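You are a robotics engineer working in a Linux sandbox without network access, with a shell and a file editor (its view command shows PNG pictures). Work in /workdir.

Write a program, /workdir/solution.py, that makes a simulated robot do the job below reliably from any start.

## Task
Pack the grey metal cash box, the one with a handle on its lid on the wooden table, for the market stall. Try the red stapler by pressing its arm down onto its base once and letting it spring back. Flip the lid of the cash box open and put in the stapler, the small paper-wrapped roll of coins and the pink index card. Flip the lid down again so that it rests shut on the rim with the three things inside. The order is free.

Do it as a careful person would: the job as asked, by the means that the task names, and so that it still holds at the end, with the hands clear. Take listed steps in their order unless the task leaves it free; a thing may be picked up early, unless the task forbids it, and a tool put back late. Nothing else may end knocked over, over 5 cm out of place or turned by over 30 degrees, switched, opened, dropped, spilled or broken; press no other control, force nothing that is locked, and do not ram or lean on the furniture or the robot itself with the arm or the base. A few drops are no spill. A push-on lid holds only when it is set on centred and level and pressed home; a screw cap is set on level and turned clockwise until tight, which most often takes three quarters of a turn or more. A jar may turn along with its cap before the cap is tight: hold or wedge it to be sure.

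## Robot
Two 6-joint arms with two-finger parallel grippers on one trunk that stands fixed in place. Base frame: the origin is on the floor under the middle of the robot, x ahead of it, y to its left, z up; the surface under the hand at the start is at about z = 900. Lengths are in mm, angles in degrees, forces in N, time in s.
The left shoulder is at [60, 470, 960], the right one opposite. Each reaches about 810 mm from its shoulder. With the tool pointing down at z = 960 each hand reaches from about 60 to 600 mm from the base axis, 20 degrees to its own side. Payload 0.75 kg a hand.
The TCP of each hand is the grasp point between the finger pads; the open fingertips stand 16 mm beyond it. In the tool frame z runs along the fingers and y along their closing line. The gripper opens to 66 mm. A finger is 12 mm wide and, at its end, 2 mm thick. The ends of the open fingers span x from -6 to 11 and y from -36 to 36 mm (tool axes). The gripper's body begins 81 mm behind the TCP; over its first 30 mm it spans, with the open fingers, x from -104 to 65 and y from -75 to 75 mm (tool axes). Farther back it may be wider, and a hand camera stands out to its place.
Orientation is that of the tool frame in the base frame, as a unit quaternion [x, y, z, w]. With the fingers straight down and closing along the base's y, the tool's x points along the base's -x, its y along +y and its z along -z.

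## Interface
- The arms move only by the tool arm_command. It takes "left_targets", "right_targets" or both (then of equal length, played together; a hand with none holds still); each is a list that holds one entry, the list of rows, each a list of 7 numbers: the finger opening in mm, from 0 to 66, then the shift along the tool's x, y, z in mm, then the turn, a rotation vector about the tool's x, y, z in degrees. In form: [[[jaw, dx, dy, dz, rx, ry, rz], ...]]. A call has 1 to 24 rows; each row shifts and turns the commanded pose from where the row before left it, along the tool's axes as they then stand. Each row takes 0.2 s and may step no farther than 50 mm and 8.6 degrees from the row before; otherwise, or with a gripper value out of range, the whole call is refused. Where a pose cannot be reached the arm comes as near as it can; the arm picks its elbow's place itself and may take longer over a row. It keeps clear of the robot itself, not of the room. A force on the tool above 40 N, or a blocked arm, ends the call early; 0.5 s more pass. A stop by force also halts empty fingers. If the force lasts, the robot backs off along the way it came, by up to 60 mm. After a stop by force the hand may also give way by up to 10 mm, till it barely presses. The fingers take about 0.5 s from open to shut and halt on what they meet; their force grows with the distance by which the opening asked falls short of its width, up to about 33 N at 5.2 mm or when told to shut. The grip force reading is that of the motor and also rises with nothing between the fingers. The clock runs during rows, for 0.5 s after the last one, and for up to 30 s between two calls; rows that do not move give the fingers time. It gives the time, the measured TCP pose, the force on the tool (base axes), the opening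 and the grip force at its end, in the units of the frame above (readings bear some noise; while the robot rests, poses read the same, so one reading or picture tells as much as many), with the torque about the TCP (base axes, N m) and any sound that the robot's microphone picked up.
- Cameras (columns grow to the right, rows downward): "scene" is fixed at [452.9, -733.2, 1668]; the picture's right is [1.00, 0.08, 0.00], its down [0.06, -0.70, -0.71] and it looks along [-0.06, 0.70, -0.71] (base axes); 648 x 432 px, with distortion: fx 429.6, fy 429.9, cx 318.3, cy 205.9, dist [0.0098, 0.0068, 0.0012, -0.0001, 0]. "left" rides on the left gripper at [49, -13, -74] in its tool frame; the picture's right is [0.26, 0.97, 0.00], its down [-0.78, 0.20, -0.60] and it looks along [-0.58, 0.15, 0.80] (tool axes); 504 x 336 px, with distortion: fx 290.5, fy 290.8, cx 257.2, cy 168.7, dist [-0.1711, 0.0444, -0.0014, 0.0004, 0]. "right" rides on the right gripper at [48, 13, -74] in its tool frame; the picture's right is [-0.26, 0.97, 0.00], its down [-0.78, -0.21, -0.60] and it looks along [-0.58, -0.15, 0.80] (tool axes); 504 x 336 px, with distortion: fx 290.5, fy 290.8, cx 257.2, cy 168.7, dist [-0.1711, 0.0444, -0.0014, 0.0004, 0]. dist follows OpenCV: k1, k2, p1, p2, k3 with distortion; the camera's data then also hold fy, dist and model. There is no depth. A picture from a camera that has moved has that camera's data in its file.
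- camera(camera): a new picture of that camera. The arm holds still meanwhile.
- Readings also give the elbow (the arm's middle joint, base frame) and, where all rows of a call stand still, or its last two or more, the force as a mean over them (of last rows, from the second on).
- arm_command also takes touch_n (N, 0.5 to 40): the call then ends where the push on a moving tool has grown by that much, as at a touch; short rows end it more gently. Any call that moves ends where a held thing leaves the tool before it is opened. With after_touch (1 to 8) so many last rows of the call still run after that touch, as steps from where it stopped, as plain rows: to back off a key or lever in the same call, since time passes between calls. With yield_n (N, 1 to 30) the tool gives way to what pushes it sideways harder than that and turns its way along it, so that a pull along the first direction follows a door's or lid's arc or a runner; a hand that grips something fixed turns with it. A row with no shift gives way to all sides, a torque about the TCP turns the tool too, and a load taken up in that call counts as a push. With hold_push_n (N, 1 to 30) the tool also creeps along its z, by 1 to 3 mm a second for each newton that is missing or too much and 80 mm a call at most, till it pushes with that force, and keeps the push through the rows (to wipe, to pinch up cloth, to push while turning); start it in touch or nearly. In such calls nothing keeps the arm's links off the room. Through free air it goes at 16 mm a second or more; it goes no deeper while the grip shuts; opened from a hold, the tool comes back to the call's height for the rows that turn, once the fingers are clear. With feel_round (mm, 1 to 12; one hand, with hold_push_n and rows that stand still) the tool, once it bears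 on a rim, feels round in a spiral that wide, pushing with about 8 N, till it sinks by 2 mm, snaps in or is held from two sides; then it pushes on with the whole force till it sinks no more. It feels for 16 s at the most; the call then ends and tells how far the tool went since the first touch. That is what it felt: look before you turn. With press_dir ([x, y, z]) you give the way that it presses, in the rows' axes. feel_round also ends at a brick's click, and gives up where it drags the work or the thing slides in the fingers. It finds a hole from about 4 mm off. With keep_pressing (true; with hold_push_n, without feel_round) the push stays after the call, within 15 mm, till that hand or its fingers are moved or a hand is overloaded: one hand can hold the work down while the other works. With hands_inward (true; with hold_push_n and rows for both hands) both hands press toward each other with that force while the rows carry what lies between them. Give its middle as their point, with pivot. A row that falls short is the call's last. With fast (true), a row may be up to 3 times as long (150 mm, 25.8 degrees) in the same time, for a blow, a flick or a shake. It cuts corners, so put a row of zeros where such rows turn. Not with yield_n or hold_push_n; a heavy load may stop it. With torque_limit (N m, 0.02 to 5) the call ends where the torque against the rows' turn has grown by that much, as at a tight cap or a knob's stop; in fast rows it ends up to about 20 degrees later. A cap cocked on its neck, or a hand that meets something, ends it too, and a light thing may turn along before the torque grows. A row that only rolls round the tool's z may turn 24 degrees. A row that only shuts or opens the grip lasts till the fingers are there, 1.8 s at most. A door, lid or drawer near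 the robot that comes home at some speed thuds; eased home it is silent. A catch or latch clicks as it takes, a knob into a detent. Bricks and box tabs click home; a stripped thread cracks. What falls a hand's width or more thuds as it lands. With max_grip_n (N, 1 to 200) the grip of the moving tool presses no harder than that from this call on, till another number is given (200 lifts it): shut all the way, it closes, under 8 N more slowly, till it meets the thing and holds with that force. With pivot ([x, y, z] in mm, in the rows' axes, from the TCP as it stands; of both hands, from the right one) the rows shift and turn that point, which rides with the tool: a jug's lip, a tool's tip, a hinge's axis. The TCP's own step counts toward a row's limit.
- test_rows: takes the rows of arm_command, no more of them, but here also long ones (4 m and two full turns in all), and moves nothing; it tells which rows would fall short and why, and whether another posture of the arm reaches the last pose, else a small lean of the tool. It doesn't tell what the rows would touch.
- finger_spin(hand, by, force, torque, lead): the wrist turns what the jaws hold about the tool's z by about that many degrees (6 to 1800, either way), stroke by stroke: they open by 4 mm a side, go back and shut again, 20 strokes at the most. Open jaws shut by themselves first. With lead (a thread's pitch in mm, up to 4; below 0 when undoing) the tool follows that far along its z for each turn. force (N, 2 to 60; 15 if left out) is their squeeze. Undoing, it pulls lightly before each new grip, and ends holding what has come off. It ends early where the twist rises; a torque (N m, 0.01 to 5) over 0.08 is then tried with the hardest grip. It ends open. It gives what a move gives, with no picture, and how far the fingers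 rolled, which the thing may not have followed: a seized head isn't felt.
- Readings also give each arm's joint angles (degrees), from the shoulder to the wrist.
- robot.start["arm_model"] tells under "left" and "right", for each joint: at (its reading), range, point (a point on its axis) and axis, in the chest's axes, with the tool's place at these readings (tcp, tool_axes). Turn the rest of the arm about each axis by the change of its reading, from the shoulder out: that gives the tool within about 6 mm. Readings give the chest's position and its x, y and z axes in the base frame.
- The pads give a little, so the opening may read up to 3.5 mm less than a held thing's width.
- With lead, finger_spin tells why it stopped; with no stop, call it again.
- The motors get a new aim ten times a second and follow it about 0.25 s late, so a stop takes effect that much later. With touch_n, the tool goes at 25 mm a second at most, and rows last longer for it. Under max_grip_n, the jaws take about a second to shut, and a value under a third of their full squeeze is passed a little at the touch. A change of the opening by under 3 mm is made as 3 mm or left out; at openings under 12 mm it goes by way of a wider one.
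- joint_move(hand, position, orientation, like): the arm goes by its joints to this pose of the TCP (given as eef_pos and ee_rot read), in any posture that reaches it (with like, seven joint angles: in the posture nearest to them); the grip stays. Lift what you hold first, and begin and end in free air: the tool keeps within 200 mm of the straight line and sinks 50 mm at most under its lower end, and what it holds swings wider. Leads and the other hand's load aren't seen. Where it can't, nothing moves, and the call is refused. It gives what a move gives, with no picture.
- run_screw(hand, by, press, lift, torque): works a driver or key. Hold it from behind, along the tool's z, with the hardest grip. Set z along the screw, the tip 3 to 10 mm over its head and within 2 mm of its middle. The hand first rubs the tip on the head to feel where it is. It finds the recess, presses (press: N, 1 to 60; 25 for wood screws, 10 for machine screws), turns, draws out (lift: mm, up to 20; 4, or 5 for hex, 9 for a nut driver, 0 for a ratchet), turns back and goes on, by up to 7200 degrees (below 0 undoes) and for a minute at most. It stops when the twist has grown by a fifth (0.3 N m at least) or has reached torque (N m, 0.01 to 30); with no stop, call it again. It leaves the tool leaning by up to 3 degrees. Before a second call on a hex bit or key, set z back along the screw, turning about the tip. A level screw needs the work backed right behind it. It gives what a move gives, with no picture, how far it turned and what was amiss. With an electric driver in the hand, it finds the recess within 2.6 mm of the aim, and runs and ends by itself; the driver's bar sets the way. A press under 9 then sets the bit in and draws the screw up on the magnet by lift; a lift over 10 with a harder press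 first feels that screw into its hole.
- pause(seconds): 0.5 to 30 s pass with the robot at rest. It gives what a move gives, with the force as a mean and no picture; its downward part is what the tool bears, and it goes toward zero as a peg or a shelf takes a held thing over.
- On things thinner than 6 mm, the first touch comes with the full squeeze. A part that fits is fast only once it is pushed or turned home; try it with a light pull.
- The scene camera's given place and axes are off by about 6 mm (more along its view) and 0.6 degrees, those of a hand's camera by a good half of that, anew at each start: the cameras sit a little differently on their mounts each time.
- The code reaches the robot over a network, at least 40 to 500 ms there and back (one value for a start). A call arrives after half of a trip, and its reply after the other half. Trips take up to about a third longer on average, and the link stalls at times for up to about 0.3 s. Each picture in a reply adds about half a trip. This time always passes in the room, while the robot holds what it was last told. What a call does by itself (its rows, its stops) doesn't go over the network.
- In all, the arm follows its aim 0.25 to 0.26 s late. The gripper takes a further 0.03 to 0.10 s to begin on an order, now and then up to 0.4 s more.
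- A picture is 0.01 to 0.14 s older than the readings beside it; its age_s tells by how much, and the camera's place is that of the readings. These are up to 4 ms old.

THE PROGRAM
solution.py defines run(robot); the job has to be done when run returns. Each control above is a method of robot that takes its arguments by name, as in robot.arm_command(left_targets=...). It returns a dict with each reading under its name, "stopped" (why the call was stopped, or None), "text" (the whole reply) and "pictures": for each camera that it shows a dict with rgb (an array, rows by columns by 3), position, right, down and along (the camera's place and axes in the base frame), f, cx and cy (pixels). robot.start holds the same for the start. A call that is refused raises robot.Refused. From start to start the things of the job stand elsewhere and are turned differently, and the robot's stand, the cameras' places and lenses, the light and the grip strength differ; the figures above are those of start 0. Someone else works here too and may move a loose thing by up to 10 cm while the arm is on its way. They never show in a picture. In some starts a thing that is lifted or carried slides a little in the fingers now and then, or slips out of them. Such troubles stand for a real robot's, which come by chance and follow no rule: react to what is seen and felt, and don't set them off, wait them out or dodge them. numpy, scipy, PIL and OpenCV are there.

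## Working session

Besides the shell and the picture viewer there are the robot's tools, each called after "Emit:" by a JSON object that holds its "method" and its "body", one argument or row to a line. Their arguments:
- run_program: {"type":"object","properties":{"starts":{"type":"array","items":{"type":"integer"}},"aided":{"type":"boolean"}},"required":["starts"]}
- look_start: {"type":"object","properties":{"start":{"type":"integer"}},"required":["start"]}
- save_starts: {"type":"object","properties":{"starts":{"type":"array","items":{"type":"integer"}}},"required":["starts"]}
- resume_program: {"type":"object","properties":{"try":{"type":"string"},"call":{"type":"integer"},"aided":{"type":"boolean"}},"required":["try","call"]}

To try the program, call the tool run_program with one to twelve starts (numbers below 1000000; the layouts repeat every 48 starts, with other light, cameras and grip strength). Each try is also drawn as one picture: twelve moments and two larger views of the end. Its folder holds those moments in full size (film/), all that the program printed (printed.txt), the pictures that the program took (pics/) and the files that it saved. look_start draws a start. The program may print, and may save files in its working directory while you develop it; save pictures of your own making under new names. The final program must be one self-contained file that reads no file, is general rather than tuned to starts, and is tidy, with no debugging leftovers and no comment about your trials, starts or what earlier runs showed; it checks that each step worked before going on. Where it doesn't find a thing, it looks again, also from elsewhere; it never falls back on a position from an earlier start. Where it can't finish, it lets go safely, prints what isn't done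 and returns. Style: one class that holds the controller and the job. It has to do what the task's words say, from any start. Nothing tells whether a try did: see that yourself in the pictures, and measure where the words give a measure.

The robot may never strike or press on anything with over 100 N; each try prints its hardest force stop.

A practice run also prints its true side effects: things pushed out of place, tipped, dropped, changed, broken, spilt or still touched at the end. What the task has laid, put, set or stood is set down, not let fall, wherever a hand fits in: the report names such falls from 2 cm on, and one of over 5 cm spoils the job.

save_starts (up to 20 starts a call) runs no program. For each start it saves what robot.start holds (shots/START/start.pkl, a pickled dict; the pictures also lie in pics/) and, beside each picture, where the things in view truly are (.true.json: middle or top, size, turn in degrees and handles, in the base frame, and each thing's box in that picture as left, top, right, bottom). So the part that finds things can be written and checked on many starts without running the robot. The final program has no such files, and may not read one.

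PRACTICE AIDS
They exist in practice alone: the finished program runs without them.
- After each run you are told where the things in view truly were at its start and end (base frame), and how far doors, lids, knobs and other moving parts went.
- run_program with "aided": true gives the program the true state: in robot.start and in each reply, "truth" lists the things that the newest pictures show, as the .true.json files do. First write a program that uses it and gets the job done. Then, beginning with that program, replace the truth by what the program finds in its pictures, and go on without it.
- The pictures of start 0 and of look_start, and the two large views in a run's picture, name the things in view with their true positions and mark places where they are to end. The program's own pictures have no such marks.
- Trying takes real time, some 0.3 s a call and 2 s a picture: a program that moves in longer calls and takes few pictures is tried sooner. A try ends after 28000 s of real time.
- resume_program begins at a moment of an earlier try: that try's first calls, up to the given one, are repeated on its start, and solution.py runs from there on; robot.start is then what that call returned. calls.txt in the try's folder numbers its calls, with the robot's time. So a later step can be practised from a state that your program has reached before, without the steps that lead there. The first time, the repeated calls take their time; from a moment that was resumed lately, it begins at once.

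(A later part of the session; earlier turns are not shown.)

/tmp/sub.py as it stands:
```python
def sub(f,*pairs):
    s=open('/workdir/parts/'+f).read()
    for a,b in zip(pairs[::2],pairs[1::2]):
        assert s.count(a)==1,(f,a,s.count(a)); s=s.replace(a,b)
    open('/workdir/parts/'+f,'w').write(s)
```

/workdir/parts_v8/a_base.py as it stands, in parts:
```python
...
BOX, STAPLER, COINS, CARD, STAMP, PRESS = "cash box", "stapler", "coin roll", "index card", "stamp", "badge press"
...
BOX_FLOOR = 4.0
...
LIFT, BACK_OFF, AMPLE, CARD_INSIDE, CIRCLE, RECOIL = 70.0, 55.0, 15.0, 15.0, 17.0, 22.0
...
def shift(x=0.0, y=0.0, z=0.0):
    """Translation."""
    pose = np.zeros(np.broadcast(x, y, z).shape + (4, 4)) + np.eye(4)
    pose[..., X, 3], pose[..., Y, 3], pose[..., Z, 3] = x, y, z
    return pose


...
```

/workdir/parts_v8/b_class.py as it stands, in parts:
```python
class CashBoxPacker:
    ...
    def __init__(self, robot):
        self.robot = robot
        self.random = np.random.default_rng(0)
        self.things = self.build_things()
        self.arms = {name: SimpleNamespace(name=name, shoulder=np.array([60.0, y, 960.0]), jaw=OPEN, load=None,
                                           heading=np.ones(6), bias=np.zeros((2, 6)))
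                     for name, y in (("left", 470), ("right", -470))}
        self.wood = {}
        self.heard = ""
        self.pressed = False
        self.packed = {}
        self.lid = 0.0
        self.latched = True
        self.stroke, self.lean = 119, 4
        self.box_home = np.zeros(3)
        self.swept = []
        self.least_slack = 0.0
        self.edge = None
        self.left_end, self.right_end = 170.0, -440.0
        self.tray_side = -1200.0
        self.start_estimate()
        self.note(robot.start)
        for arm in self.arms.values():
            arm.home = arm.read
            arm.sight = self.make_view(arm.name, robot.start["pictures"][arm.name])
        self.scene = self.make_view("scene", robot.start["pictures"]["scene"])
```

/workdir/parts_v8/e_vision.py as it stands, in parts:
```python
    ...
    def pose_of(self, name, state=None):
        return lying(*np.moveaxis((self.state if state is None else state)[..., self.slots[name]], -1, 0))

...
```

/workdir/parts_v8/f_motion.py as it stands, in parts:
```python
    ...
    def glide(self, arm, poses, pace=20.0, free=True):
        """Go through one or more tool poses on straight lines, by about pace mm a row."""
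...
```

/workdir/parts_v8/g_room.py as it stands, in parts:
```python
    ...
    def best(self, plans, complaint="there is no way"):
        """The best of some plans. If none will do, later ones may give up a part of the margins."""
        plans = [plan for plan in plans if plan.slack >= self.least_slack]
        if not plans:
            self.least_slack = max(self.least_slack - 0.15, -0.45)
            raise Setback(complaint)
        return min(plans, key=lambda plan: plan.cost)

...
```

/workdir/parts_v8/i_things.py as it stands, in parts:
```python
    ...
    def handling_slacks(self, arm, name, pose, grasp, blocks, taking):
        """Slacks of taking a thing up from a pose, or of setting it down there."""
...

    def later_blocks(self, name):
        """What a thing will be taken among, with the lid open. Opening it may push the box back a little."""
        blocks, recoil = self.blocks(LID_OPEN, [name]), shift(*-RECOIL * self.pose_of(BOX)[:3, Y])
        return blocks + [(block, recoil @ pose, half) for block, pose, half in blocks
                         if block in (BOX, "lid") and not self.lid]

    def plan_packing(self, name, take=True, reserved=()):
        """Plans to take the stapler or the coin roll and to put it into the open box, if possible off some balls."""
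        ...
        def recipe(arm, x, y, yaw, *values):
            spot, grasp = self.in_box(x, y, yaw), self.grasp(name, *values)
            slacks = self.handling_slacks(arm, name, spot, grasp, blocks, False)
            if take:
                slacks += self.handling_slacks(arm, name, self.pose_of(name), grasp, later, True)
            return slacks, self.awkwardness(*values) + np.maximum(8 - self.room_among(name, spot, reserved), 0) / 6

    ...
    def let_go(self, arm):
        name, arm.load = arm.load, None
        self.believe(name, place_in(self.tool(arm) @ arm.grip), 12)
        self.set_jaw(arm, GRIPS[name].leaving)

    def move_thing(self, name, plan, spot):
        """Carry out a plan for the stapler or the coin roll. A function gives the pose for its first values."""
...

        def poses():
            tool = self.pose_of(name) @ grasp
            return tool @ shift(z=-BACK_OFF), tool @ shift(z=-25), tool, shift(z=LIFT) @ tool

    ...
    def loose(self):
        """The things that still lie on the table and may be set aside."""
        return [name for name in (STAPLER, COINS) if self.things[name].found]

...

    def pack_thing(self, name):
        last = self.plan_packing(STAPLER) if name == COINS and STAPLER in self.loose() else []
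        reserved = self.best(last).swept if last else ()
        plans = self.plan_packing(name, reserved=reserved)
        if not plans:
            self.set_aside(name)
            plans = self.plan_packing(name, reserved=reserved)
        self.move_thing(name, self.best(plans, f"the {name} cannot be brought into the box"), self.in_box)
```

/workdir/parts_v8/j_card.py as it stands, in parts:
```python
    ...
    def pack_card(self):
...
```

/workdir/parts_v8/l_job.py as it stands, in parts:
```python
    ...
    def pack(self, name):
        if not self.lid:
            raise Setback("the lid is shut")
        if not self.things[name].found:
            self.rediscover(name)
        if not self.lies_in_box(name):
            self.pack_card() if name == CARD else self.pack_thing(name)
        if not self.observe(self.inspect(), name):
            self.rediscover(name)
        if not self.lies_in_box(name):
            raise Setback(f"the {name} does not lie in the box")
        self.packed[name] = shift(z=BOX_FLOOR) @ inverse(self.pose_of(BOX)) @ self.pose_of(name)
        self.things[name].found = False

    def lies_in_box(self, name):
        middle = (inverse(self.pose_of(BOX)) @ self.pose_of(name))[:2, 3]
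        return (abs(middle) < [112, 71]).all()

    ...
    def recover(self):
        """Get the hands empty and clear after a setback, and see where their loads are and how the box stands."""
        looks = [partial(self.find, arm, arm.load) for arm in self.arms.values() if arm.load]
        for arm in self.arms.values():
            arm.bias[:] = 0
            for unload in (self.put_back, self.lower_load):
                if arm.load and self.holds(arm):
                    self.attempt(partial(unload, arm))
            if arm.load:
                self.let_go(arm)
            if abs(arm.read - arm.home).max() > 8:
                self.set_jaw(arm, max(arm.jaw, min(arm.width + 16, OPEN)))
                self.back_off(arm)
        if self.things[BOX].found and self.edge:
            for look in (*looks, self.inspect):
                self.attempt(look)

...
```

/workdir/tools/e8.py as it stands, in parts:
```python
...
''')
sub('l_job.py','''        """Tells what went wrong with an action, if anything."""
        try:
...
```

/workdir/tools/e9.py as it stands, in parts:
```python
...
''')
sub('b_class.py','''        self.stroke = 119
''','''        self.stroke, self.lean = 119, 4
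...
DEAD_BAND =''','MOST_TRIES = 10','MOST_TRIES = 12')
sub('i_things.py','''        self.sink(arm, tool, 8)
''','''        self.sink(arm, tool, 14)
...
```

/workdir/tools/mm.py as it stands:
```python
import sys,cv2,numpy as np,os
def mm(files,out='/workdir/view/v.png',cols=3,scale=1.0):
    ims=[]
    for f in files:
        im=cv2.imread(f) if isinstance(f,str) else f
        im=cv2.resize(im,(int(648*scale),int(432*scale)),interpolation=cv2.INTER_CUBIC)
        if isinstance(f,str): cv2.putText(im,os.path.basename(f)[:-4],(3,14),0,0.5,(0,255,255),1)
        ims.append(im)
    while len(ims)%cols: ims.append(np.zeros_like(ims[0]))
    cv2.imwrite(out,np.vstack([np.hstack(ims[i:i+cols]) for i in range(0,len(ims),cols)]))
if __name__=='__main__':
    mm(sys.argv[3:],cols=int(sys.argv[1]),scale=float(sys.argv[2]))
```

Emit:
{"method": "run_program", "body": {
  "starts": [16,9,21,7,34,38,118,119,37,47,32,46],
  "aided": true
}}

```text
start 16: the program ran to its end; ended at 1019 s after 513 calls; force stops 1, the hardest at 50 N; side effects: coin roll was dropped, not set down; coin roll was let fall 6 cm into its place; picture: runs/049_start16/film.png
truly, at the start (base frame, mm): stapler arm middle [331.0, -25.0, 941.0], turned to -0.0 degrees (shut 0.0, open 9.0); cash box lid middle [573.0, -194.0, 976.0], turned to -0.0 degrees (shut 0.0, open 105.0); stapler middle [331.0, -24.0, 916.0], turned -80.0 degrees; cash box middle [573.0, -196.0, 926.0], turned -174.0 degrees; coin roll middle [331.0, -316.0, 912.0], turned 98.0 degrees; index card middle [388.0, 156.0, 901.0], turned 101.0 degrees; rubber stamp middle [350.0, -478.0, 939.0], turned 90.0 degrees; badge press ram middle [705.0, -408.0, 1046.0], slid to -0.0 (shut 0.0, open 75.0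); postal scale middle [420.0, -810.0, 909.0], turned -90.0 degrees
truly, at the end (base frame, mm): stapler arm middle [331.0, -25.0, 941.0], turned to -0.0 degrees (shut 0.0, open 9.0); cash box lid middle [573.0, -194.0, 976.0], turned to -0.0 degrees (shut 0.0, open 105.0); stapler middle [331.0, -24.0, 916.0], turned -80.0 degrees; cash box middle [573.0, -196.0, 926.0], turned -174.0 degrees; coin roll middle [356.0, -316.0, 912.0], turned 97.0 degrees; index card middle [388.0, 156.0, 901.0], turned 101.0 degrees; badge press ram middle [705.0, -408.0, 1046.0], slid to -0.0 (shut 0.0, open 75.0); badge press middle [750.0, -408.0, 995.0], turned -90.0 degrees
truly, parts that move: stapler arm turns from 0 (shut) to 9 (open) degrees: -0 at the start, -0 to -0 on the way, -0 at the end; cash box lid turns from 0 (shut) to 105 (open) degrees: -0 at the start, -0 to -0 on the way, -0 at the end; badge press ram slides from 0 (shut) to 75 (open) mm: -0 at the start, -0 to -0 on the way, -0 at the end; badge press hand lever turns from 0 (shut) to 85 (open) degrees: -0 at the start, -0 to -0 on the way, -0 at the end
42 cycles 8 lost

start 9: the program ran to its end; ended at 1094 s after 509 calls; force stops 6, the hardest at 52 N; side effects: none; picture: runs/049_start9/film.png
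truly, at the start (base frame, mm): stapler arm middle [367.0, 32.0, 941.0], turned to -0.0 degrees (shut 0.0, open 9.0); cash box lid middle [594.0, -106.0, 976.0], turned to -0.0 degrees (shut 0.0, open 105.0); stapler middle [367.0, 33.0, 916.0], turned -87.0 degrees; cash box middle [594.0, -108.0, 926.0], turned 170.0 degrees; coin roll middle [347.0, -165.0, 912.0], turned 142.0 degrees; index card middle [392.0, 183.0, 901.0], turned -6.0 degrees; rubber stamp middle [350.0, -380.0, 939.0], turned 90.0 degrees; postal scale middle [420.0, -610.0, 909.0], turned -90.0 degrees; postal scale tare button middle [334.0, -665.0, 919.0], slid to -0.0 (shut 0.0, open 2.0); badge press ram middle [705.0, -310.0, 1046.0], slid to -0.0 (shut 0.0, open 75.0)
truly, at the end (base frame, mm): stapler arm middle [367.0, 32.0, 941.0], turned to -0.0 degrees (shut 0.0, open 9.0); cash box lid middle [594.0, -106.0, 976.0], turned to -0.0 degrees (shut 0.0, open 105.0); stapler middle [367.0, 33.0, 916.0], turned -87.0 degrees; cash box middle [594.0, -108.0, 926.0], turned 170.0 degrees; coin roll middle [385.0, -139.0, 912.0], turned 140.0 degrees; index card middle [392.0, 183.0, 901.0], turned -6.0 degrees; rubber stamp middle [350.0, -380.0, 939.0], turned 90.0 degrees; badge press ram middle [705.0, -310.0, 1046.0], slid to -0.0 (shut 0.0, open 75.0)
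truly, parts that move: stapler arm turns from 0 (shut) to 9 (open) degrees: -0 at the start, -0 to -0 on the way, -0 at the end; cash box lid turns from 0 (shut) to 105 (open) degrees: -0 at the start, -0 to -0 on the way, -0 at the end; postal scale tare button slides from 0 (shut) to 2 (open) mm: -0 at the start, -0 to -0 on the way, -0 at the end; badge press ram slides from 0 (shut) to 75 (open) mm: -0 at the start, -0 to -0 on the way, -0 at the end; badge press hand lever turns from 0 (shut) to 85 (open) degrees: -0 at the start, -0 to -0 on the way, -0 at the end
42 cycles 12 lost

start 21: the program ran to its end; ended at 1155 s after 549 calls; force stops 0; side effects: none; picture: runs/049_start21/film.png
truly, at the start (base frame, mm): stapler arm middle [390.0, -7.0, 941.0], turned to -0.0 degrees (shut 0.0, open 9.0); cash box lid middle [556.0, -211.0, 976.0], turned to -0.0 degrees (shut 0.0, open 105.0); stapler middle [389.0, -8.0, 916.0], turned 27.0 degrees; cash box middle [556.0, -213.0, 926.0], turned -176.0 degrees; coin roll middle [311.0, -271.0, 912.0], turned -106.0 degrees; index card middle [340.0, 125.0, 901.0], turned 77.0 degrees; rubber stamp middle [350.0, -481.0, 939.0], turned 90.0 degrees; badge press ram middle [705.0, -411.0, 1046.0], slid to -0.0 (shut 0.0, open 75.0); postal scale middle [420.0, -810.0, 909.0], turned -90.0 degrees
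truly, at the end (base frame, mm): stapler arm middle [390.0, -7.0, 941.0], turned to -0.0 degrees (shut 0.0, open 9.0); cash box lid middle [556.0, -211.0, 976.0], turned to -0.0 degrees (shut 0.0, open 105.0); stapler middle [389.0, -8.0, 916.0], turned 27.0 degrees; cash box middle [556.0, -213.0, 926.0], turned -176.0 degrees; coin roll middle [359.0, -272.0, 912.0], turned -107.0 degrees; index card middle [340.0, 125.0, 901.0], turned 77.0 degrees; rubber stamp middle [350.0, -481.0, 939.0], turned 90.0 degrees; badge press ram middle [705.0, -411.0, 1046.0], slid to -0.0 (shut 0.0, open 75.0)
truly, parts that move: stapler arm turns from 0 (shut) to 9 (open) degrees: -0 at the start, -0 to -0 on the way, -0 at the end; cash box lid turns from 0 (shut) to 105 (open) degrees: -0 at the start, -0 to -0 on the way, -0 at the end; badge press ram slides from 0 (shut) to 75 (open) mm: -0 at the start, -0 to -0 on the way, -0 at the end
42 cycles 0 lost

start 7: the program ran to its end; ended at 1193 s after 514 calls; force stops 1, the hardest at 40 N; side effects: coin roll was dropped, not set down; coin roll was let fall 6 cm into its place; picture: runs/049_start7/film.png
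truly, at the start (base frame, mm): stapler arm middle [422.0, -53.0, 941.0], turned to -0.0 degrees (shut 0.0, open 9.0); cash box lid middle [620.0, -121.0, 976.0], turned to -0.0 degrees (shut 0.0, open 105.0); stapler middle [422.0, -54.0, 916.0], turned 89.0 degrees; cash box middle [620.0, -119.0, 926.0], turned -3.0 degrees; coin roll middle [384.0, -240.0, 912.0], turned 168.0 degrees; index card middle [395.0, 235.0, 901.0], turned -39.0 degrees; rubber stamp middle [400.0, -430.0, 939.0], turned 90.0 degrees; postal scale tare button middle [384.0, -715.0, 919.0], slid to -0.0 (shut 0.0, open 2.0); postal scale middle [470.0, -660.0, 909.0], turned -90.0 degrees; microwave door middle [56.0, -758.0, 1001.0], turned to 0.0 degrees (shut 0.0, open 100.0)
truly, at the end (base frame, mm): stapler arm middle [422.0, -53.0, 941.0], turned to -0.0 degrees (shut 0.0, open 9.0); cash box lid middle [620.0, -121.0, 976.0], turned to -0.0 degrees (shut 0.0, open 105.0); stapler middle [422.0, -54.0, 916.0], turned 89.0 degrees; cash box middle [620.0, -119.0, 926.0], turned -3.0 degrees; coin roll middle [412.0, -238.0, 912.0], turned 168.0 degrees; index card middle [395.0, 235.0, 901.0], turned -39.0 degrees; rubber stamp middle [400.0, -430.0, 939.0], turned 90.0 degrees; badge press middle [800.0, -360.0, 995.0], turned -90.0 degrees
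truly, parts that move: stapler arm turns from 0 (shut) to 9 (open) degrees: -0 at the start, -0 to -0 on the way, -0 at the end; cash box lid turns from 0 (shut) to 105 (open) degrees: -0 at the start, -0 to -0 on the way, -0 at the end; postal scale tare button slides from 0 (shut) to 2 (open) mm: -0 at the start, -0 to -0 on the way, -0 at the end; microwave door turns from 0 (shut) to 100 (open) degrees: 0 at the start, 0 to 0 on the way, 0 at the end; badge press ram slides from 0 (shut) to 75 (open) mm: -0 at the start, -0 to -0 on the way, -0 at the end
39 cycles 1 lost

start 34: the program ran to its end; ended at 1070 s after 514 calls; force stops 0; side effects: coin roll was dropped, not set down; coin roll was let fall 7 cm into its place; picture: runs/049_start34/film.png
truly, at the start (base frame, mm): stapler arm middle [323.0, 40.0, 941.0], turned to -0.0 degrees (shut 0.0, open 9.0); cash box lid middle [523.0, -73.0, 976.0], turned to -0.0 degrees (shut 0.0, open 105.0); stapler middle [323.0, 39.0, 916.0], turned 70.0 degrees; cash box middle [523.0, -71.0, 926.0], turned -4.0 degrees; coin roll middle [321.0, -229.0, 912.0], turned -159.0 degrees; index card middle [385.0, 282.0, 901.0], turned 49.0 degrees; rubber stamp middle [350.0, -380.0, 939.0], turned 90.0 degrees; postal scale middle [420.0, -610.0, 909.0], turned -90.0 degrees; postal scale tare button middle [334.0, -665.0, 919.0], slid to -0.0 (shut 0.0, open 2.0); microwave door middle [6.0, -708.0, 1001.0], turned to 0.0 degrees (shut 0.0, open 100.0); badge press ram middle [705.0, -310.0, 1046.0], slid to -0.0 (shut 0.0, open 75.0)
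truly, at the end (base frame, mm): stapler arm middle [323.0, 40.0, 941.0], turned to -0.0 degrees (shut 0.0, open 9.0); cash box lid middle [523.0, -73.0, 976.0], turned to -0.0 degrees (shut 0.0, open 105.0); stapler middle [323.0, 39.0, 916.0], turned 70.0 degrees; cash box middle [523.0, -71.0, 926.0], turned -4.0 degrees; coin roll middle [348.0, -228.0, 912.0], turned -159.0 degrees; index card middle [385.0, 282.0, 901.0], turned 49.0 degrees; rubber stamp middle [350.0, -380.0, 939.0], turned 90.0 degrees; badge press ram middle [705.0, -310.0, 1046.0], slid to -0.0 (shut 0.0, open 75.0); postal scale middle [420.0, -610.0, 909.0], turned -90.0 degrees; badge press middle [750.0, -310.0, 995.0], turned -90.0 degrees
truly, parts that move: stapler arm turns from 0 (shut) to 9 (open) degrees: -0 at the start, -0 to -0 on the way, -0 at the end; cash box lid turns from 0 (shut) to 105 (open) degrees: -0 at the start, -0 to -0 on the way, -0 at the end; postal scale tare button slides from 0 (shut) to 2 (open) mm: -0 at the start, -0 to -0 on the way, -0 at the end; microwave door turns from 0 (shut) to 100 (open) degrees: 0 at the start, 0 to 0 on the way, 0 at the end; badge press ram slides from 0 (shut) to 75 (open) mm: -0 at the start, -0 to -0 on the way, -0 at the end; badge press hand lever turns from 0 (shut) to 85 (open) degrees: -0 at the start, -0 to -0 on the way, -0 at the end
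42 cycles 5 lost

start 38: the program ran to its end; ended at 1188 s after 522 calls; force stops 0; side effects: none; picture: runs/049_start38/film.png
truly, at the start (base frame, mm): stapler arm middle [365.0, 107.0, 941.0], turned to -0.0 degrees (shut 0.0, open 9.0); cash box lid middle [560.0, -113.0, 976.0], turned to -0.0 degrees (shut 0.0, open 105.0); stapler middle [364.0, 107.0, 916.0], turned -15.0 degrees; cash box middle [561.0, -111.0, 926.0], turned -16.0 degrees; coin roll middle [324.0, -178.0, 912.0], turned 6.0 degrees; index card middle [376.0, 238.0, 901.0], turned 133.0 degrees; rubber stamp middle [350.0, -386.0, 939.0], turned 90.0 degrees; postal scale middle [420.0, -710.0, 909.0], turned -90.0 degrees; postal scale tare button middle [334.0, -765.0, 919.0], slid to -0.0 (shut 0.0, open 2.0); badge press ram middle [705.0, -316.0, 1046.0], slid to -0.0 (shut 0.0, open 75.0)
truly, at the end (base frame, mm): stapler arm middle [365.0, 107.0, 941.0], turned to -0.0 degrees (shut 0.0, open 9.0); cash box lid middle [560.0, -113.0, 976.0], turned to -0.0 degrees (shut 0.0, open 105.0); stapler middle [364.0, 107.0, 916.0], turned -15.0 degrees; cash box middle [561.0, -111.0, 926.0], turned -16.0 degrees; coin roll middle [357.0, -178.0, 912.0], turned 6.0 degrees; index card middle [376.0, 238.0, 901.0], turned 133.0 degrees; rubber stamp middle [350.0, -386.0, 939.0], turned 90.0 degrees; badge press ram middle [705.0, -316.0, 1046.0], slid to -0.0 (shut 0.0, open 75.0); badge press middle [750.0, -316.0, 995.0], turned -90.0 degrees
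truly, parts that move: stapler arm turns from 0 (shut) to 9 (open) degrees: -0 at the start, -0 to -0 on the way, -0 at the end; cash box lid turns from 0 (shut) to 105 (open) degrees: -0 at the start, -0 to -0 on the way, -0 at the end; postal scale tare button slides from 0 (shut) to 2 (open) mm: -0 at the start, -0 to -0 on the way, -0 at the end; badge press ram slides from 0 (shut) to 75 (open) mm: -0 at the start, -0 to -0 on the way, -0 at the end; badge press hand lever turns from 0 (shut) to 85 (open) degrees: -0 at the start, -0 to -0 on the way, -0 at the end
42 cycles 5 lost

start 118: the program ran to its end; ended at 48 s after 25 calls; force stops 0; side effects: none; picture: runs/049_start118/film.png
truly, at the start (base frame, mm): stapler arm middle [367.0, -149.0, 941.0], turned to -0.0 degrees (shut 0.0, open 9.0); cash box lid middle [607.0, -276.0, 976.0], turned to -0.0 degrees (shut 0.0, open 105.0); stapler middle [367.0, -148.0, 916.0], turned -70.0 degrees; cash box middle [607.0, -278.0, 926.0], turned 173.0 degrees; coin roll middle [358.0, -332.0, 912.0], turned -96.0 degrees; index card middle [349.0, 98.0, 901.0], turned 6.0 degrees; rubber stamp middle [350.0, -576.0, 939.0], turned 90.0 degrees; bulb box middle [624.0, 735.0, 1005.0], turned -92.0 degrees
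truly, at the end (base frame, mm): stapler arm middle [367.0, -149.0, 941.0], turned to -0.0 degrees (shut 0.0, open 9.0); cash box lid middle [607.0, -276.0, 976.0], turned to -0.0 degrees (shut 0.0, open 105.0); stapler middle [367.0, -148.0, 916.0], turned -70.0 degrees; cash box middle [607.0, -278.0, 926.0], turned 173.0 degrees; coin roll middle [326.0, -384.0, 912.0], turned -98.0 degrees; index card middle [349.0, 98.0, 901.0], turned 6.0 degrees; rubber stamp middle [350.0, -576.0, 939.0], turned 90.0 degrees; badge press ram middle [705.0, -506.0, 1046.0], slid to -0.0 (shut 0.0, open 75.0); bulb box middle [624.0, 735.0, 1005.0], turned -92.0 degrees
truly, parts that move: stapler arm turns from 0 (shut) to 9 (open) degrees: -0 at the start, -0 to -0 on the way, -0 at the end; cash box lid turns from 0 (shut) to 105 (open) degrees: -0 at the start, -0 to -0 on the way, -0 at the end; hand vacuum power button slides from 0 (shut) to 2 (open) mm: -0 at the start, -0 to -0 on the way, -0 at the end; badge press ram slides from 0 (shut) to 75 (open) mm: -0 at the start, -0 to -0 on the way, -0 at the end; badge press hand lever turns from 0 (shut) to 85 (open) degrees: -0 at the start, -0 to -0 on the way, -0 at the end
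Traceback (most recent call last):
  File "solution.py", line 2051, in dev
    try: job(tap)
         ~~~^^^^^
  File "solution.py", line 2136, in job
    p.prepare(arm,COINS,lambda:[p.pose_of(COINS)@grasp@shift(z=-BACK_OFF)])
    ~~~~~~~~~^^^^^^^^^^^^^^^^^^^^^^^^^^^^^^^^^^^^^^^^^^^^^^^^^^^^^^^^^^^^^^
  File "solution.py", line 1186, in prepare
    self.check_in_place(arm, name)
    ~~~~~~~~~~~~~~~~~~~^^^^^^^^^^^
  File "solution.py", line 1177, in check_in_place
    raise Setback(f"the {name} does not show where it was")
<run_path>.Setback: the coin roll does not show where it was

start 119: the program ran to its end; ended at 1099 s after 509 calls; force stops 0; side effects: coin roll was let fall 4 cm into its place; picture: runs/049_start119/film.png
truly, at the start (base frame, mm): stapler arm middle [361.0, -134.0, 941.0], turned to -0.0 degrees (shut 0.0, open 9.0); cash box lid middle [603.0, -230.0, 976.0], turned to -0.0 degrees (shut 0.0, open 105.0); stapler middle [360.0, -134.0, 916.0], turned -20.0 degrees; cash box middle [603.0, -232.0, 926.0], turned 175.0 degrees; coin roll middle [383.0, -332.0, 912.0], turned 73.0 degrees; index card middle [379.0, 188.0, 901.0], turned -91.0 degrees; rubber stamp middle [350.0, -480.0, 939.0], turned 90.0 degrees
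truly, at the end (base frame, mm): stapler arm middle [361.0, -134.0, 941.0], turned to -0.0 degrees (shut 0.0, open 9.0); cash box lid middle [603.0, -230.0, 976.0], turned to -0.0 degrees (shut 0.0, open 105.0); stapler middle [360.0, -134.0, 916.0], turned -20.0 degrees; cash box middle [603.0, -232.0, 926.0], turned 175.0 degrees; coin roll middle [383.0, -332.0, 912.0], turned 73.0 degrees; index card middle [379.0, 188.0, 901.0], turned -91.0 degrees; rubber stamp middle [350.0, -480.0, 939.0], turned 90.0 degrees; badge press ram middle [705.0, -410.0, 1046.0], slid to -0.0 (shut 0.0, open 75.0); postal scale middle [420.0, -710.0, 909.0], turned -90.0 degrees; badge press middle [750.0, -410.0, 995.0], turned -90.0 degrees; postal scale tare button middle [334.0, -765.0, 919.0], slid to -0.0 (shut 0.0, open 2.0)
truly, parts that move: stapler arm turns from 0 (shut) to 9 (open) degrees: -0 at the start, -0 to -0 on the way, -0 at the end; cash box lid turns from 0 (shut) to 105 (open) degrees: -0 at the start, -0 to -0 on the way, -0 at the end; badge press ram slides from 0 (shut) to 75 (open) mm: -0 at the start, -0 to -0 on the way, -0 at the end; badge press hand lever turns from 0 (shut) to 85 (open) degrees: -0 at the start, -0 to -0 on the way, -0 at the end; postal scale tare button slides from 0 (shut) to 2 (open) mm: -0 at the start, -0 to -0 on the way, -0 at the end
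42 cycles 9 lost

start 37: the program ran to its end; ended at 1131 s after 513 calls; force stops 0; side effects: none; picture: runs/049_start37/film.png
truly, at the start (base frame, mm): stapler arm middle [350.0, 46.0, 941.0], turned to -0.0 degrees (shut 0.0, open 9.0); cash box lid middle [547.0, -130.0, 976.0], turned to -0.0 degrees (shut 0.0, open 105.0); stapler middle [350.0, 45.0, 916.0], turned 109.0 degrees; cash box middle [545.0, -130.0, 926.0], turned 91.0 degrees; coin roll middle [327.0, -241.0, 912.0], turned 23.0 degrees; index card middle [337.0, 275.0, 901.0], turned 59.0 degrees; rubber stamp middle [350.0, -380.0, 939.0], turned 90.0 degrees; postal scale middle [420.0, -610.0, 909.0], turned -90.0 degrees; postal scale tare button middle [334.0, -665.0, 919.0], slid to -0.0 (shut 0.0, open 2.0); microwave door middle [6.0, -708.0, 1001.0], turned to 0.0 degrees (shut 0.0, open 100.0); badge press ram middle [705.0, -310.0, 1046.0], slid to -0.0 (shut 0.0, open 75.0)
truly, at the end (base frame, mm): stapler arm middle [350.0, 46.0, 941.0], turned to -0.0 degrees (shut 0.0, open 9.0); cash box lid middle [547.0, -130.0, 976.0], turned to -0.0 degrees (shut 0.0, open 105.0); stapler middle [350.0, 45.0, 916.0], turned 109.0 degrees; cash box middle [545.0, -130.0, 926.0], turned 91.0 degrees; coin roll middle [355.0, -241.0, 912.0], turned 22.0 degrees; index card middle [337.0, 275.0, 901.0], turned 59.0 degrees; rubber stamp middle [350.0, -380.0, 939.0], turned 90.0 degrees; badge press ram middle [705.0, -310.0, 1046.0], slid to -0.0 (shut 0.0, open 75.0); postal scale middle [420.0, -610.0, 909.0], turned -90.0 degrees; badge press middle [750.0, -310.0, 995.0], turned -90.0 degrees
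truly, parts that move: stapler arm turns from 0 (shut) to 9 (open) degrees: -0 at the start, -0 to -0 on the way, -0 at the end; cash box lid turns from 0 (shut) to 105 (open) degrees: -0 at the start, -0 to -0 on the way, -0 at the end; postal scale tare button slides from 0 (shut) to 2 (open) mm: -0 at the start, -0 to -0 on the way, -0 at the end; microwave door turns from 0 (shut) to 100 (open) degrees: 0 at the start, 0 to 0 on the way, 0 at the end; badge press ram slides from 0 (shut) to 75 (open) mm: -0 at the start, -0 to -0 on the way, -0 at the end; binding punch punch lever turns from 0 (shut) to 70 (open) degrees: -0 at the start, -0 to -0 on the way, -0 at the end; badge press hand lever turns from 0 (shut) to 85 (open) degrees: -0 at the start, -0 to -0 on the way, -0 at the end
42 cycles 4 lost

start 47: the program ran to its end; ended at 1093 s after 537 calls; force stops 0; side effects: none; picture: runs/049_start47/film.png
truly, at the start (base frame, mm): stapler arm middle [330.0, -48.0, 941.0], turned to -0.0 degrees (shut 0.0, open 9.0); cash box lid middle [602.0, -209.0, 976.0], turned to -0.0 degrees (shut 0.0, open 105.0); stapler middle [330.0, -49.0, 916.0], turned 79.0 degrees; cash box middle [602.0, -211.0, 926.0], turned 174.0 degrees; coin roll middle [372.0, -366.0, 912.0], turned -36.0 degrees; index card middle [356.0, 181.0, 901.0], turned 149.0 degrees; rubber stamp middle [350.0, -480.0, 939.0], turned 90.0 degrees
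truly, at the end (base frame, mm): stapler arm middle [330.0, -48.0, 941.0], turned to -0.0 degrees (shut 0.0, open 9.0); cash box lid middle [602.0, -209.0, 976.0], turned to -0.0 degrees (shut 0.0, open 105.0); stapler middle [330.0, -49.0, 916.0], turned 79.0 degrees; cash box middle [602.0, -211.0, 926.0], turned 174.0 degrees; coin roll middle [371.0, -369.0, 912.0], turned -36.0 degrees; index card middle [356.0, 181.0, 901.0], turned 149.0 degrees; rubber stamp middle [350.0, -480.0, 939.0], turned 90.0 degrees; badge press ram middle [705.0, -410.0, 1046.0], slid to -0.0 (shut 0.0, open 75.0); badge press middle [750.0, -410.0, 995.0], turned -90.0 degrees
truly, parts that move: stapler arm turns from 0 (shut) to 9 (open) degrees: -0 at the start, -0 to -0 on the way, -0 at the end; cash box lid turns from 0 (shut) to 105 (open) degrees: -0 at the start, -0 to -0 on the way, -0 at the end; badge press ram slides from 0 (shut) to 75 (open) mm: -0 at the start, -0 to -0 on the way, -0 at the end
42 cycles 0 lost

start 32: the program ran to its end; ended at 1119 s after 566 calls; force stops 0; side effects: coin roll was dropped, not set down; coin roll was let fall 6 cm into its place; picture: runs/049_start32/film.png
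truly, at the start (base frame, mm): stapler arm middle [364.0, 146.0, 941.0], turned to -0.0 degrees (shut 0.0, open 9.0); cash box lid middle [547.0, -52.0, 976.0], turned to -0.0 degrees (shut 0.0, open 105.0); stapler middle [363.0, 146.0, 916.0], turned -10.0 degrees; cash box middle [547.0, -50.0, 926.0], turned 11.0 degrees; coin roll middle [392.0, -229.0, 912.0], turned 111.0 degrees; index card middle [407.0, 305.0, 901.0], turned -34.0 degrees; rubber stamp middle [350.0, -330.0, 939.0], turned 90.0 degrees; postal scale tare button middle [334.0, -615.0, 919.0], slid to -0.0 (shut 0.0, open 2.0); postal scale middle [420.0, -560.0, 909.0], turned -90.0 degrees; outgoing parcel middle [450.0, -800.0, 934.0], turned 90.0 degrees
truly, at the end (base frame, mm): stapler arm middle [364.0, 146.0, 941.0], turned to -0.0 degrees (shut 0.0, open 9.0); cash box lid middle [547.0, -52.0, 976.0], turned to -0.0 degrees (shut 0.0, open 105.0); stapler middle [363.0, 146.0, 916.0], turned -10.0 degrees; cash box middle [547.0, -50.0, 926.0], turned 11.0 degrees; coin roll middle [391.0, -229.0, 912.0], turned 112.0 degrees; index card middle [407.0, 305.0, 901.0], turned -34.0 degrees; rubber stamp middle [350.0, -330.0, 939.0], turned 90.0 degrees; badge press ram middle [705.0, -260.0, 1046.0], slid to -0.0 (shut 0.0, open 75.0); badge press middle [750.0, -260.0, 995.0], turned -90.0 degrees; badge press hand lever middle [791.0, -290.0, 1213.0], turned to -0.0 degrees (shut 0.0, open 85.0)
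truly, parts that move: stapler arm turns from 0 (shut) to 9 (open) degrees: -0 at the start, -0 to -0 on the way, -0 at the end; cash box lid turns from 0 (shut) to 105 (open) degrees: -0 at the start, -0 to -0 on the way, -0 at the end; postal scale tare button slides from 0 (shut) to 2 (open) mm: -0 at the start, -0 to -0 on the way, -0 at the end; microwave door turns from 0 (shut) to 100 (open) degrees: 0 at the start, 0 to 0 on the way, 0 at the end; badge press ram slides from 0 (shut) to 75 (open) mm: -0 at the start, -0 to -0 on the way, -0 at the end; badge press hand lever turns from 0 (shut) to 85 (open) degrees: -0 at the start, -0 to -0 on the way, -0 at the end
42 cycles 1 lost

start 46: the program ran to its end; ended at 35 s after 19 calls; force stops 0; side effects: none; picture: runs/049_start46/film.png
truly, at the start (base frame, mm): stapler arm middle [421.0, 172.0, 941.0], turned to -0.0 degrees (shut 0.0, open 9.0); cash box lid middle [559.0, -2.0, 976.0], turned to -0.0 degrees (shut 0.0, open 105.0); stapler middle [420.0, 172.0, 916.0], turned 0.0 degrees; cash box middle [560.0, -4.0, 926.0], turned -157.0 degrees; coin roll middle [370.0, -171.0, 912.0], turned -71.0 degrees; index card middle [418.0, 277.0, 901.0], turned -127.0 degrees; rubber stamp middle [350.0, -278.0, 939.0], turned 90.0 degrees; postal scale middle [420.0, -610.0, 909.0], turned -90.0 degrees; postal scale tare button middle [334.0, -665.0, 919.0], slid to -0.0 (shut 0.0, open 2.0); microwave door middle [6.0, -708.0, 1001.0], turned to 0.0 degrees (shut 0.0, open 100.0)
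truly, at the end (base frame, mm): stapler arm middle [421.0, 172.0, 941.0], turned to -0.0 degrees (shut 0.0, open 9.0); cash box lid middle [559.0, -2.0, 976.0], turned to -0.0 degrees (shut 0.0, open 105.0); stapler middle [420.0, 172.0, 916.0], turned 0.0 degrees; cash box middle [560.0, -4.0, 926.0], turned -157.0 degrees; coin roll middle [438.0, -160.0, 912.0], turned -62.0 degrees; index card middle [418.0, 277.0, 901.0], turned -127.0 degrees; rubber stamp middle [350.0, -278.0, 939.0], turned 90.0 degrees; badge press ram middle [705.0, -208.0, 1046.0], slid to -0.0 (shut 0.0, open 75.0); badge press middle [750.0, -208.0, 995.0], turned -90.0 degrees
truly, parts that move: stapler arm turns from 0 (shut) to 9 (open) degrees: -0 at the start, -0 to -0 on the way, -0 at the end; cash box lid turns from 0 (shut) to 105 (open) degrees: -0 at the start, -0 to -0 on the way, -0 at the end; postal scale tare button slides from 0 (shut) to 2 (open) mm: -0 at the start, -0 to -0 on the way, -0 at the end; microwave door turns from 0 (shut) to 100 (open) degrees: 0 at the start, 0 to 0 on the way, 0 at the end; binding punch punch lever turns from 0 (shut) to 70 (open) degrees: -0 at the start, -0 to -0 on the way, -0 at the end; badge press ram slides from 0 (shut) to 75 (open) mm: -0 at the start, -0 to -0 on the way, -0 at the end; badge press hand lever turns from 0 (shut) to 85 (open) degrees: -0 at the start, -0 to -0 on the way, -0 at the end
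Traceback (most recent call last):
  File "solution.py", line 2051, in dev
    try: job(tap)
         ~~~^^^^^
  File "solution.py", line 2136, in job
    p.prepare(arm,COINS,lambda:[p.pose_of(COINS)@grasp@shift(z=-BACK_OFF)])
    ~~~~~~~~~^^^^^^^^^^^^^^^^^^^^^^^^^^^^^^^^^^^^^^^^^^^^^^^^^^^^^^^^^^^^^^
  File "solution.py", line 1186, in prepare
    self.check_in_place(arm, name)
    ~~~~~~~~~~~~~~~~~~~^^^^^^^^^^^
  File "solution.py", line 1177, in check_in_place
    raise Setback(f"the {name} does not show where it was")
<run_path>.Setback: the coin roll does not show where it was
```

```bash
cd /workdir/tools; cat > t_cyc.py <<'E'
import sys,glob,numpy as np,collections
R=[]
for run in sys.argv[1].split(','):
  for f in sorted(glob.glob(f'/workdir/runs/{run}_*/cycles.txt')):
    for i,l in enumerate(open(f)):
        a=l.split(); R.append((abs(float(a[0])),abs(float(a[1])),a[2],a[3],int(a[4]),a[5],a[6:],f.split('/')[3][9:],i))
bins=[0,4,8,12,16,20,24,40]
for key in sorted({r[2:4] for r in R}):
    S=[r for r in R if r[2:4]==key]
    print(key,len(S),' '.join('%d-%d:%d/%d'%(a,b,sum(r[5]=='LOST' for r in S if a<=r[0]<b),sum(a<=r[0]<b for r in S)) for a,b in zip(bins,bins[1:])),'other',sum(r[5][:5]=='other' for r in S))
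for r in sorted(R,key=lambda r:(r[2:4],r[0])):
    if r[5]!='ok': print(r[2],r[3],'roll %d pitch %d face %d'%(r[0],r[1],r[4]),r[5][:5]+r[5][37:48],*r[6],'s'+r[7],r[8])
E
python3 t_cyc.py 049
```

```text
('0', '14') 98 0-4:2/15 4-8:1/18 8-12:3/17 12-16:2/13 16-20:1/11 20-24:0/11 24-40:1/13 other 2
('0', '200') 112 0-4:3/8 4-8:0/22 8-12:1/19 12-16:0/17 16-20:1/17 20-24:2/16 24-40:3/13 other 2
('5', '14') 104 0-4:1/13 4-8:1/15 8-12:1/17 12-16:3/9 16-20:3/20 20-24:1/13 24-40:1/17 other 0
('5', '200') 103 0-4:1/16 4-8:0/12 8-12:1/18 12-16:0/17 16-20:0/15 20-24:2/11 24-40:2/14 other 4
0 14 roll 2 pitch 15 face 62 other 27.9/9.9/62 27.9/9.0/62 s34 24
0 14 roll 2 pitch 12 face 0 LOST 26.3/11.9/1 26.3/12.2/1 s37 34
0 14 roll 3 pitch 6 face 118 LOST 27.8/11.6/118 s119 28
0 14 roll 5 pitch 2 face 180 LOST 25.7/11.6/180 s119 23
0 14 roll 5 pitch 8 face 118 other s9 32
0 14 roll 9 pitch 9 face 62 LOST 27.6/9.9/62 s16 15
0 14 roll 9 pitch 2 face 62 LOST 27.1/5.5/61 26.7/6.2/62 s9 31
0 14 roll 11 pitch 26 face 118 LOST 27.6/9.6/118 27.6/10.0/118 s119 24
0 14 roll 12 pitch 16 face 0 LOST 25.9/11.1/1 25.9/10.9/1 s119 16
0 14 roll 14 pitch 10 face 62 LOST 26.0/9.1/57 s38 24
0 14 roll 18 pitch 13 face 131 LOST 10.4/-10.4/180 0.0/-65.6/180 s16 39
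0 14 roll 28 pitch 23 face 118 LOST 24.7/4.8/118 s16 24
0 200 roll 1 pitch 5 face 0 LOST 24.6/13.0/0 s37 14
0 200 roll 2 pitch 0 face 62 LOST 26.4/11.5/57 26.4/12.2/56 s119 21
0 200 roll 2 pitch 8 face 0 LOST 24.8/8.1/1 s9 4
0 200 roll 4 pitch 8 face 0 other s9 11
0 200 roll 11 pitch 35 face 118 LOST 26.1/2.4/124 26.1/2.1/125 s9 41
0 200 roll 14 pitch 23 face 0 other 25.2/6.4/2 25.2/5.6/2 s7 20
0 200 roll 17 pitch 0 face 62 LOST 24.0/9.4/52 24.0/9.1/52 s119 19
0 200 roll 23 pitch 14 face 56 LOST 0.0/2.9/180 0.0/-64.6/180 s119 22
0 200 roll 23 pitch 11 face 0 LOST 23.4/1.3/2 23.4/1.3/3 s9 20
0 200 roll 25 pitch 0 face 0 LOST 23.2/4.2/2 s38 20
0 200 roll 27 pitch 31 face 0 LOST 23.4/3.7/3 23.4/3.4/2 s16 3
0 200 roll 27 pitch 13 face 0 LOST 23.2/3.8/0 23.2/3.4/1 s38 26
5 14 roll 0 pitch 15 face 62 LOST 27.9/10.1/62 s34 33
5 14 roll 7 pitch 27 face 0 LOST 26.4/5.0/0 26.4/4.5/1 26.4/3.9/1 s9 22
5 14 roll 8 pitch 32 face 118 LOST 27.8/10.6/118 27.8/10.8/118 s119 18
5 14 roll 13 pitch 33 face 62 LOST 27.6/8.7/61 27.6/8.7/63 s16 14
5 14 roll 14 pitch 9 face 62 LOST 27.3/6.1/62 27.1/5.8/62 27.1/5.4/62 s34 26
5 14 roll 14 pitch 3 face 62 LOST 26.6/8.2/63 s37 40
5 14 roll 16 pitch 25 face 62 LOST 26.8/7.1/61 s38 30
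5 14 roll 19 pitch 5 face 0 LOST 31.2/5.7/0 s16 12
5 14 roll 19 pitch 24 face 0 LOST 23.7/3.9/8 s34 6
5 14 roll 23 pitch 1 face 0 LOST 24.2/8.0/1 24.0/7.5/1 24.0/8.0/1 s119 14
5 14 roll 25 pitch 23 face 62 LOST 34.0/-1.9/62 0.0/-84.1/62 s9 25
5 200 roll 1 pitch 32 face 0 LOST 26.3/12.2/0 s37 16
5 200 roll 11 pitch 13 face 0 LOST 23.9/11.4/9 s16 10
5 200 roll 11 pitch 16 face 0 other 25.0/6.5/3 23.9/7.4/7 s34 19
5 200 roll 17 pitch 5 face 118 otherthe_force_o s9 33
5 200 roll 20 pitch 27 face 62 otherthe_force_o s9 27
5 200 roll 21 pitch 6 face 118 LOST 23.4/7.8/131 s16 38
5 200 roll 22 pitch 24 face 118 LOST 23.4/3.6/128 s9 34
5 200 roll 24 pitch 3 face 62 LOST 23.2/5.8/52 23.2/5.8/52 s38 22
5 200 roll 28 pitch 3 face 0 other 23.2/5.0/1 23.2/4.7/1 s32 21
5 200 roll 28 pitch 33 face 62 LOST 27.1/-2.7/62 s9 10
```

```bash
cd /workdir/tools; OMP_NUM_THREADS=1 python3 judge.py 039,040,041,042,044,045,047 2>&1 | grep -o "^ *[0-9]* press \[[^]]*\]" | awk '{print $3,$4,$5}' | sort | uniq -c; cd ../runs/048_start114/pics;  python3 ../../../tools/mm.py 4 0.6 {120_right,125_left,127_left,133_left,146_left,148_left,153_left,162_left,164_left,167_left,180_right,183_right,189_right,210_right,214_left,222_left}.png
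```

```text
      1 [2.2, 2.4, 2.4,
      2 [9.0, 1.1] 
      2 [9.0, 1.2] 
      1 [9.0, 3.4] 
     62 [9.0]  
      3 []  
```

View /workdir/view/v.png

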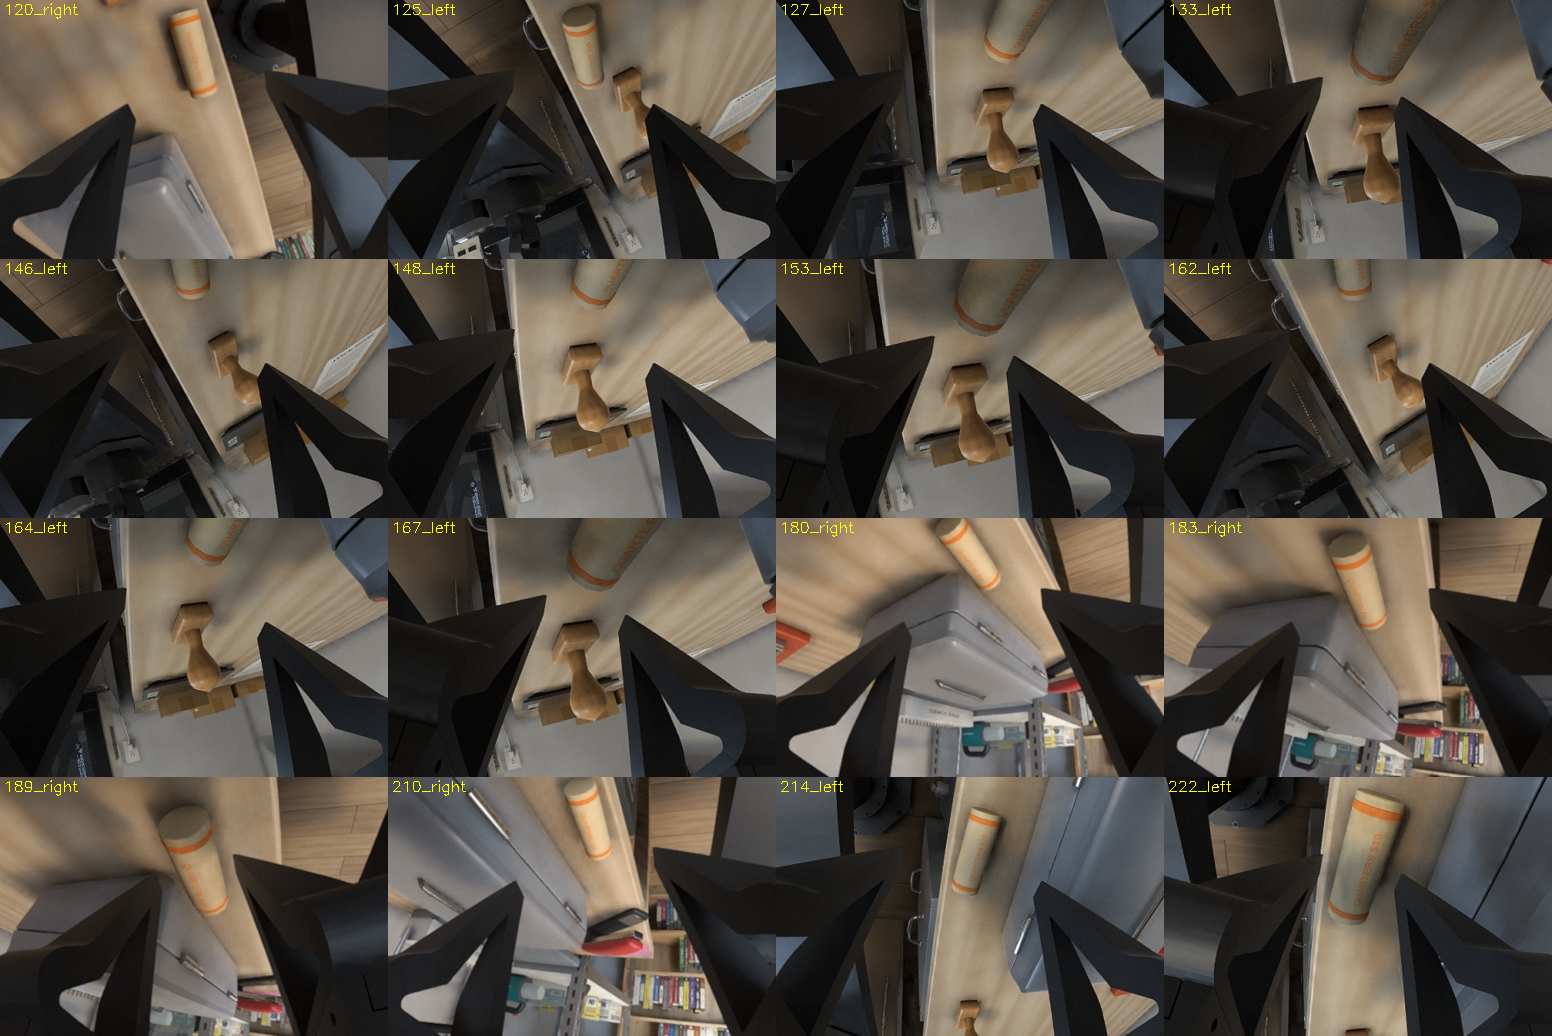

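```bash
cd /workdir/tools; python3 - <<'E'
from sub import sub
sub('b_class.py','''        self.packed = {}
''','''        self.packed = {}
        self.fallen = set()
''')
sub('l_job.py','''        if not self.lies_in_box(name):
            self.pack_card() if name == CARD else self.pack_thing(name)
''','''        if not self.lies_in_box(name):
            self.pack_card() if name == CARD else self.pack_thing(name)
        elif name in self.fallen:
            self.repack(name)
''','''    def lies_in_box(self, name):
''','''    def repack(self, name):
        """Take up a thing that has slipped into the box and set it down in a good place, if the fingers fit."""
        if name != CARD and (plans := self.plan_packing(name, reserved=self.reserved_from(name))):
            self.move_thing(name, self.best(plans), self.in_box)
        else:
            print(f"The {name} has slipped into the box, and is left as it lies.")

    def lies_in_box(self, name):
''','''            if arm.load:
                self.let_go(arm)
''','''            if arm.load:
                self.fallen.add(arm.load)
                self.let_go(arm)
''')
sub('i_things.py','''    def pack_thing(self, name):
        last = self.plan_packing(STAPLER) if name == COINS and STAPLER in self.loose() else []
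        reserved = self.best(last).swept if last else ()
''','''    def reserved_from(self, name):
        """Balls that the coin roll had better keep off, as the stapler is to follow it."""
        plans = self.plan_packing(STAPLER) if name == COINS and STAPLER in self.loose() else []
        return self.best(plans).swept if plans else ()

    def pack_thing(self, name):
        reserved = self.reserved_from(name)
''','''        def poses():
            tool = self.pose_of(name) @ grasp
''','''        def poses():
            tool = self.resting_pose(name) @ grasp
''','''                slacks += self.handling_slacks(arm, name, self.pose_of(name), grasp, later, True)
''','''                slacks += self.handling_slacks(arm, name, self.resting_pose(name), grasp, later, True)
''','''    def later_blocks(self, name):
''','''    def resting_pose(self, name):
        return shift(z=BOX_FLOOR * self.lies_in_box(name)) @ self.pose_of(name)

    def later_blocks(self, name):
''')
E
grep -n "fallen" ../parts/*.py
```

```text
../parts/b_class.py:15:        self.fallen = set()
../parts/l_job.py:25:        elif name in self.fallen:
../parts/l_job.py:61:                self.fallen.add(arm.load)
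```

```bash
cd /workdir/tools; python3 - <<'E'
from sub import sub
sub('l_job.py','''if the fingers fit."""
''','''if the fingers fit."""
        self.fallen.discard(name)
''')
sub('i_things.py','''        self.let_go(arm)
        self.glide(arm, self.tool(arm) @ shift(z=-BACK_OFF), 12, False)
''','''        self.fallen.discard(arm.load)
        self.let_go(arm)
        self.glide(arm, self.tool(arm) @ shift(z=-BACK_OFF), 12, False)
''')
E
cd ..; python3 tools/build.py exp/full.py
```

```text
2152 lines
```

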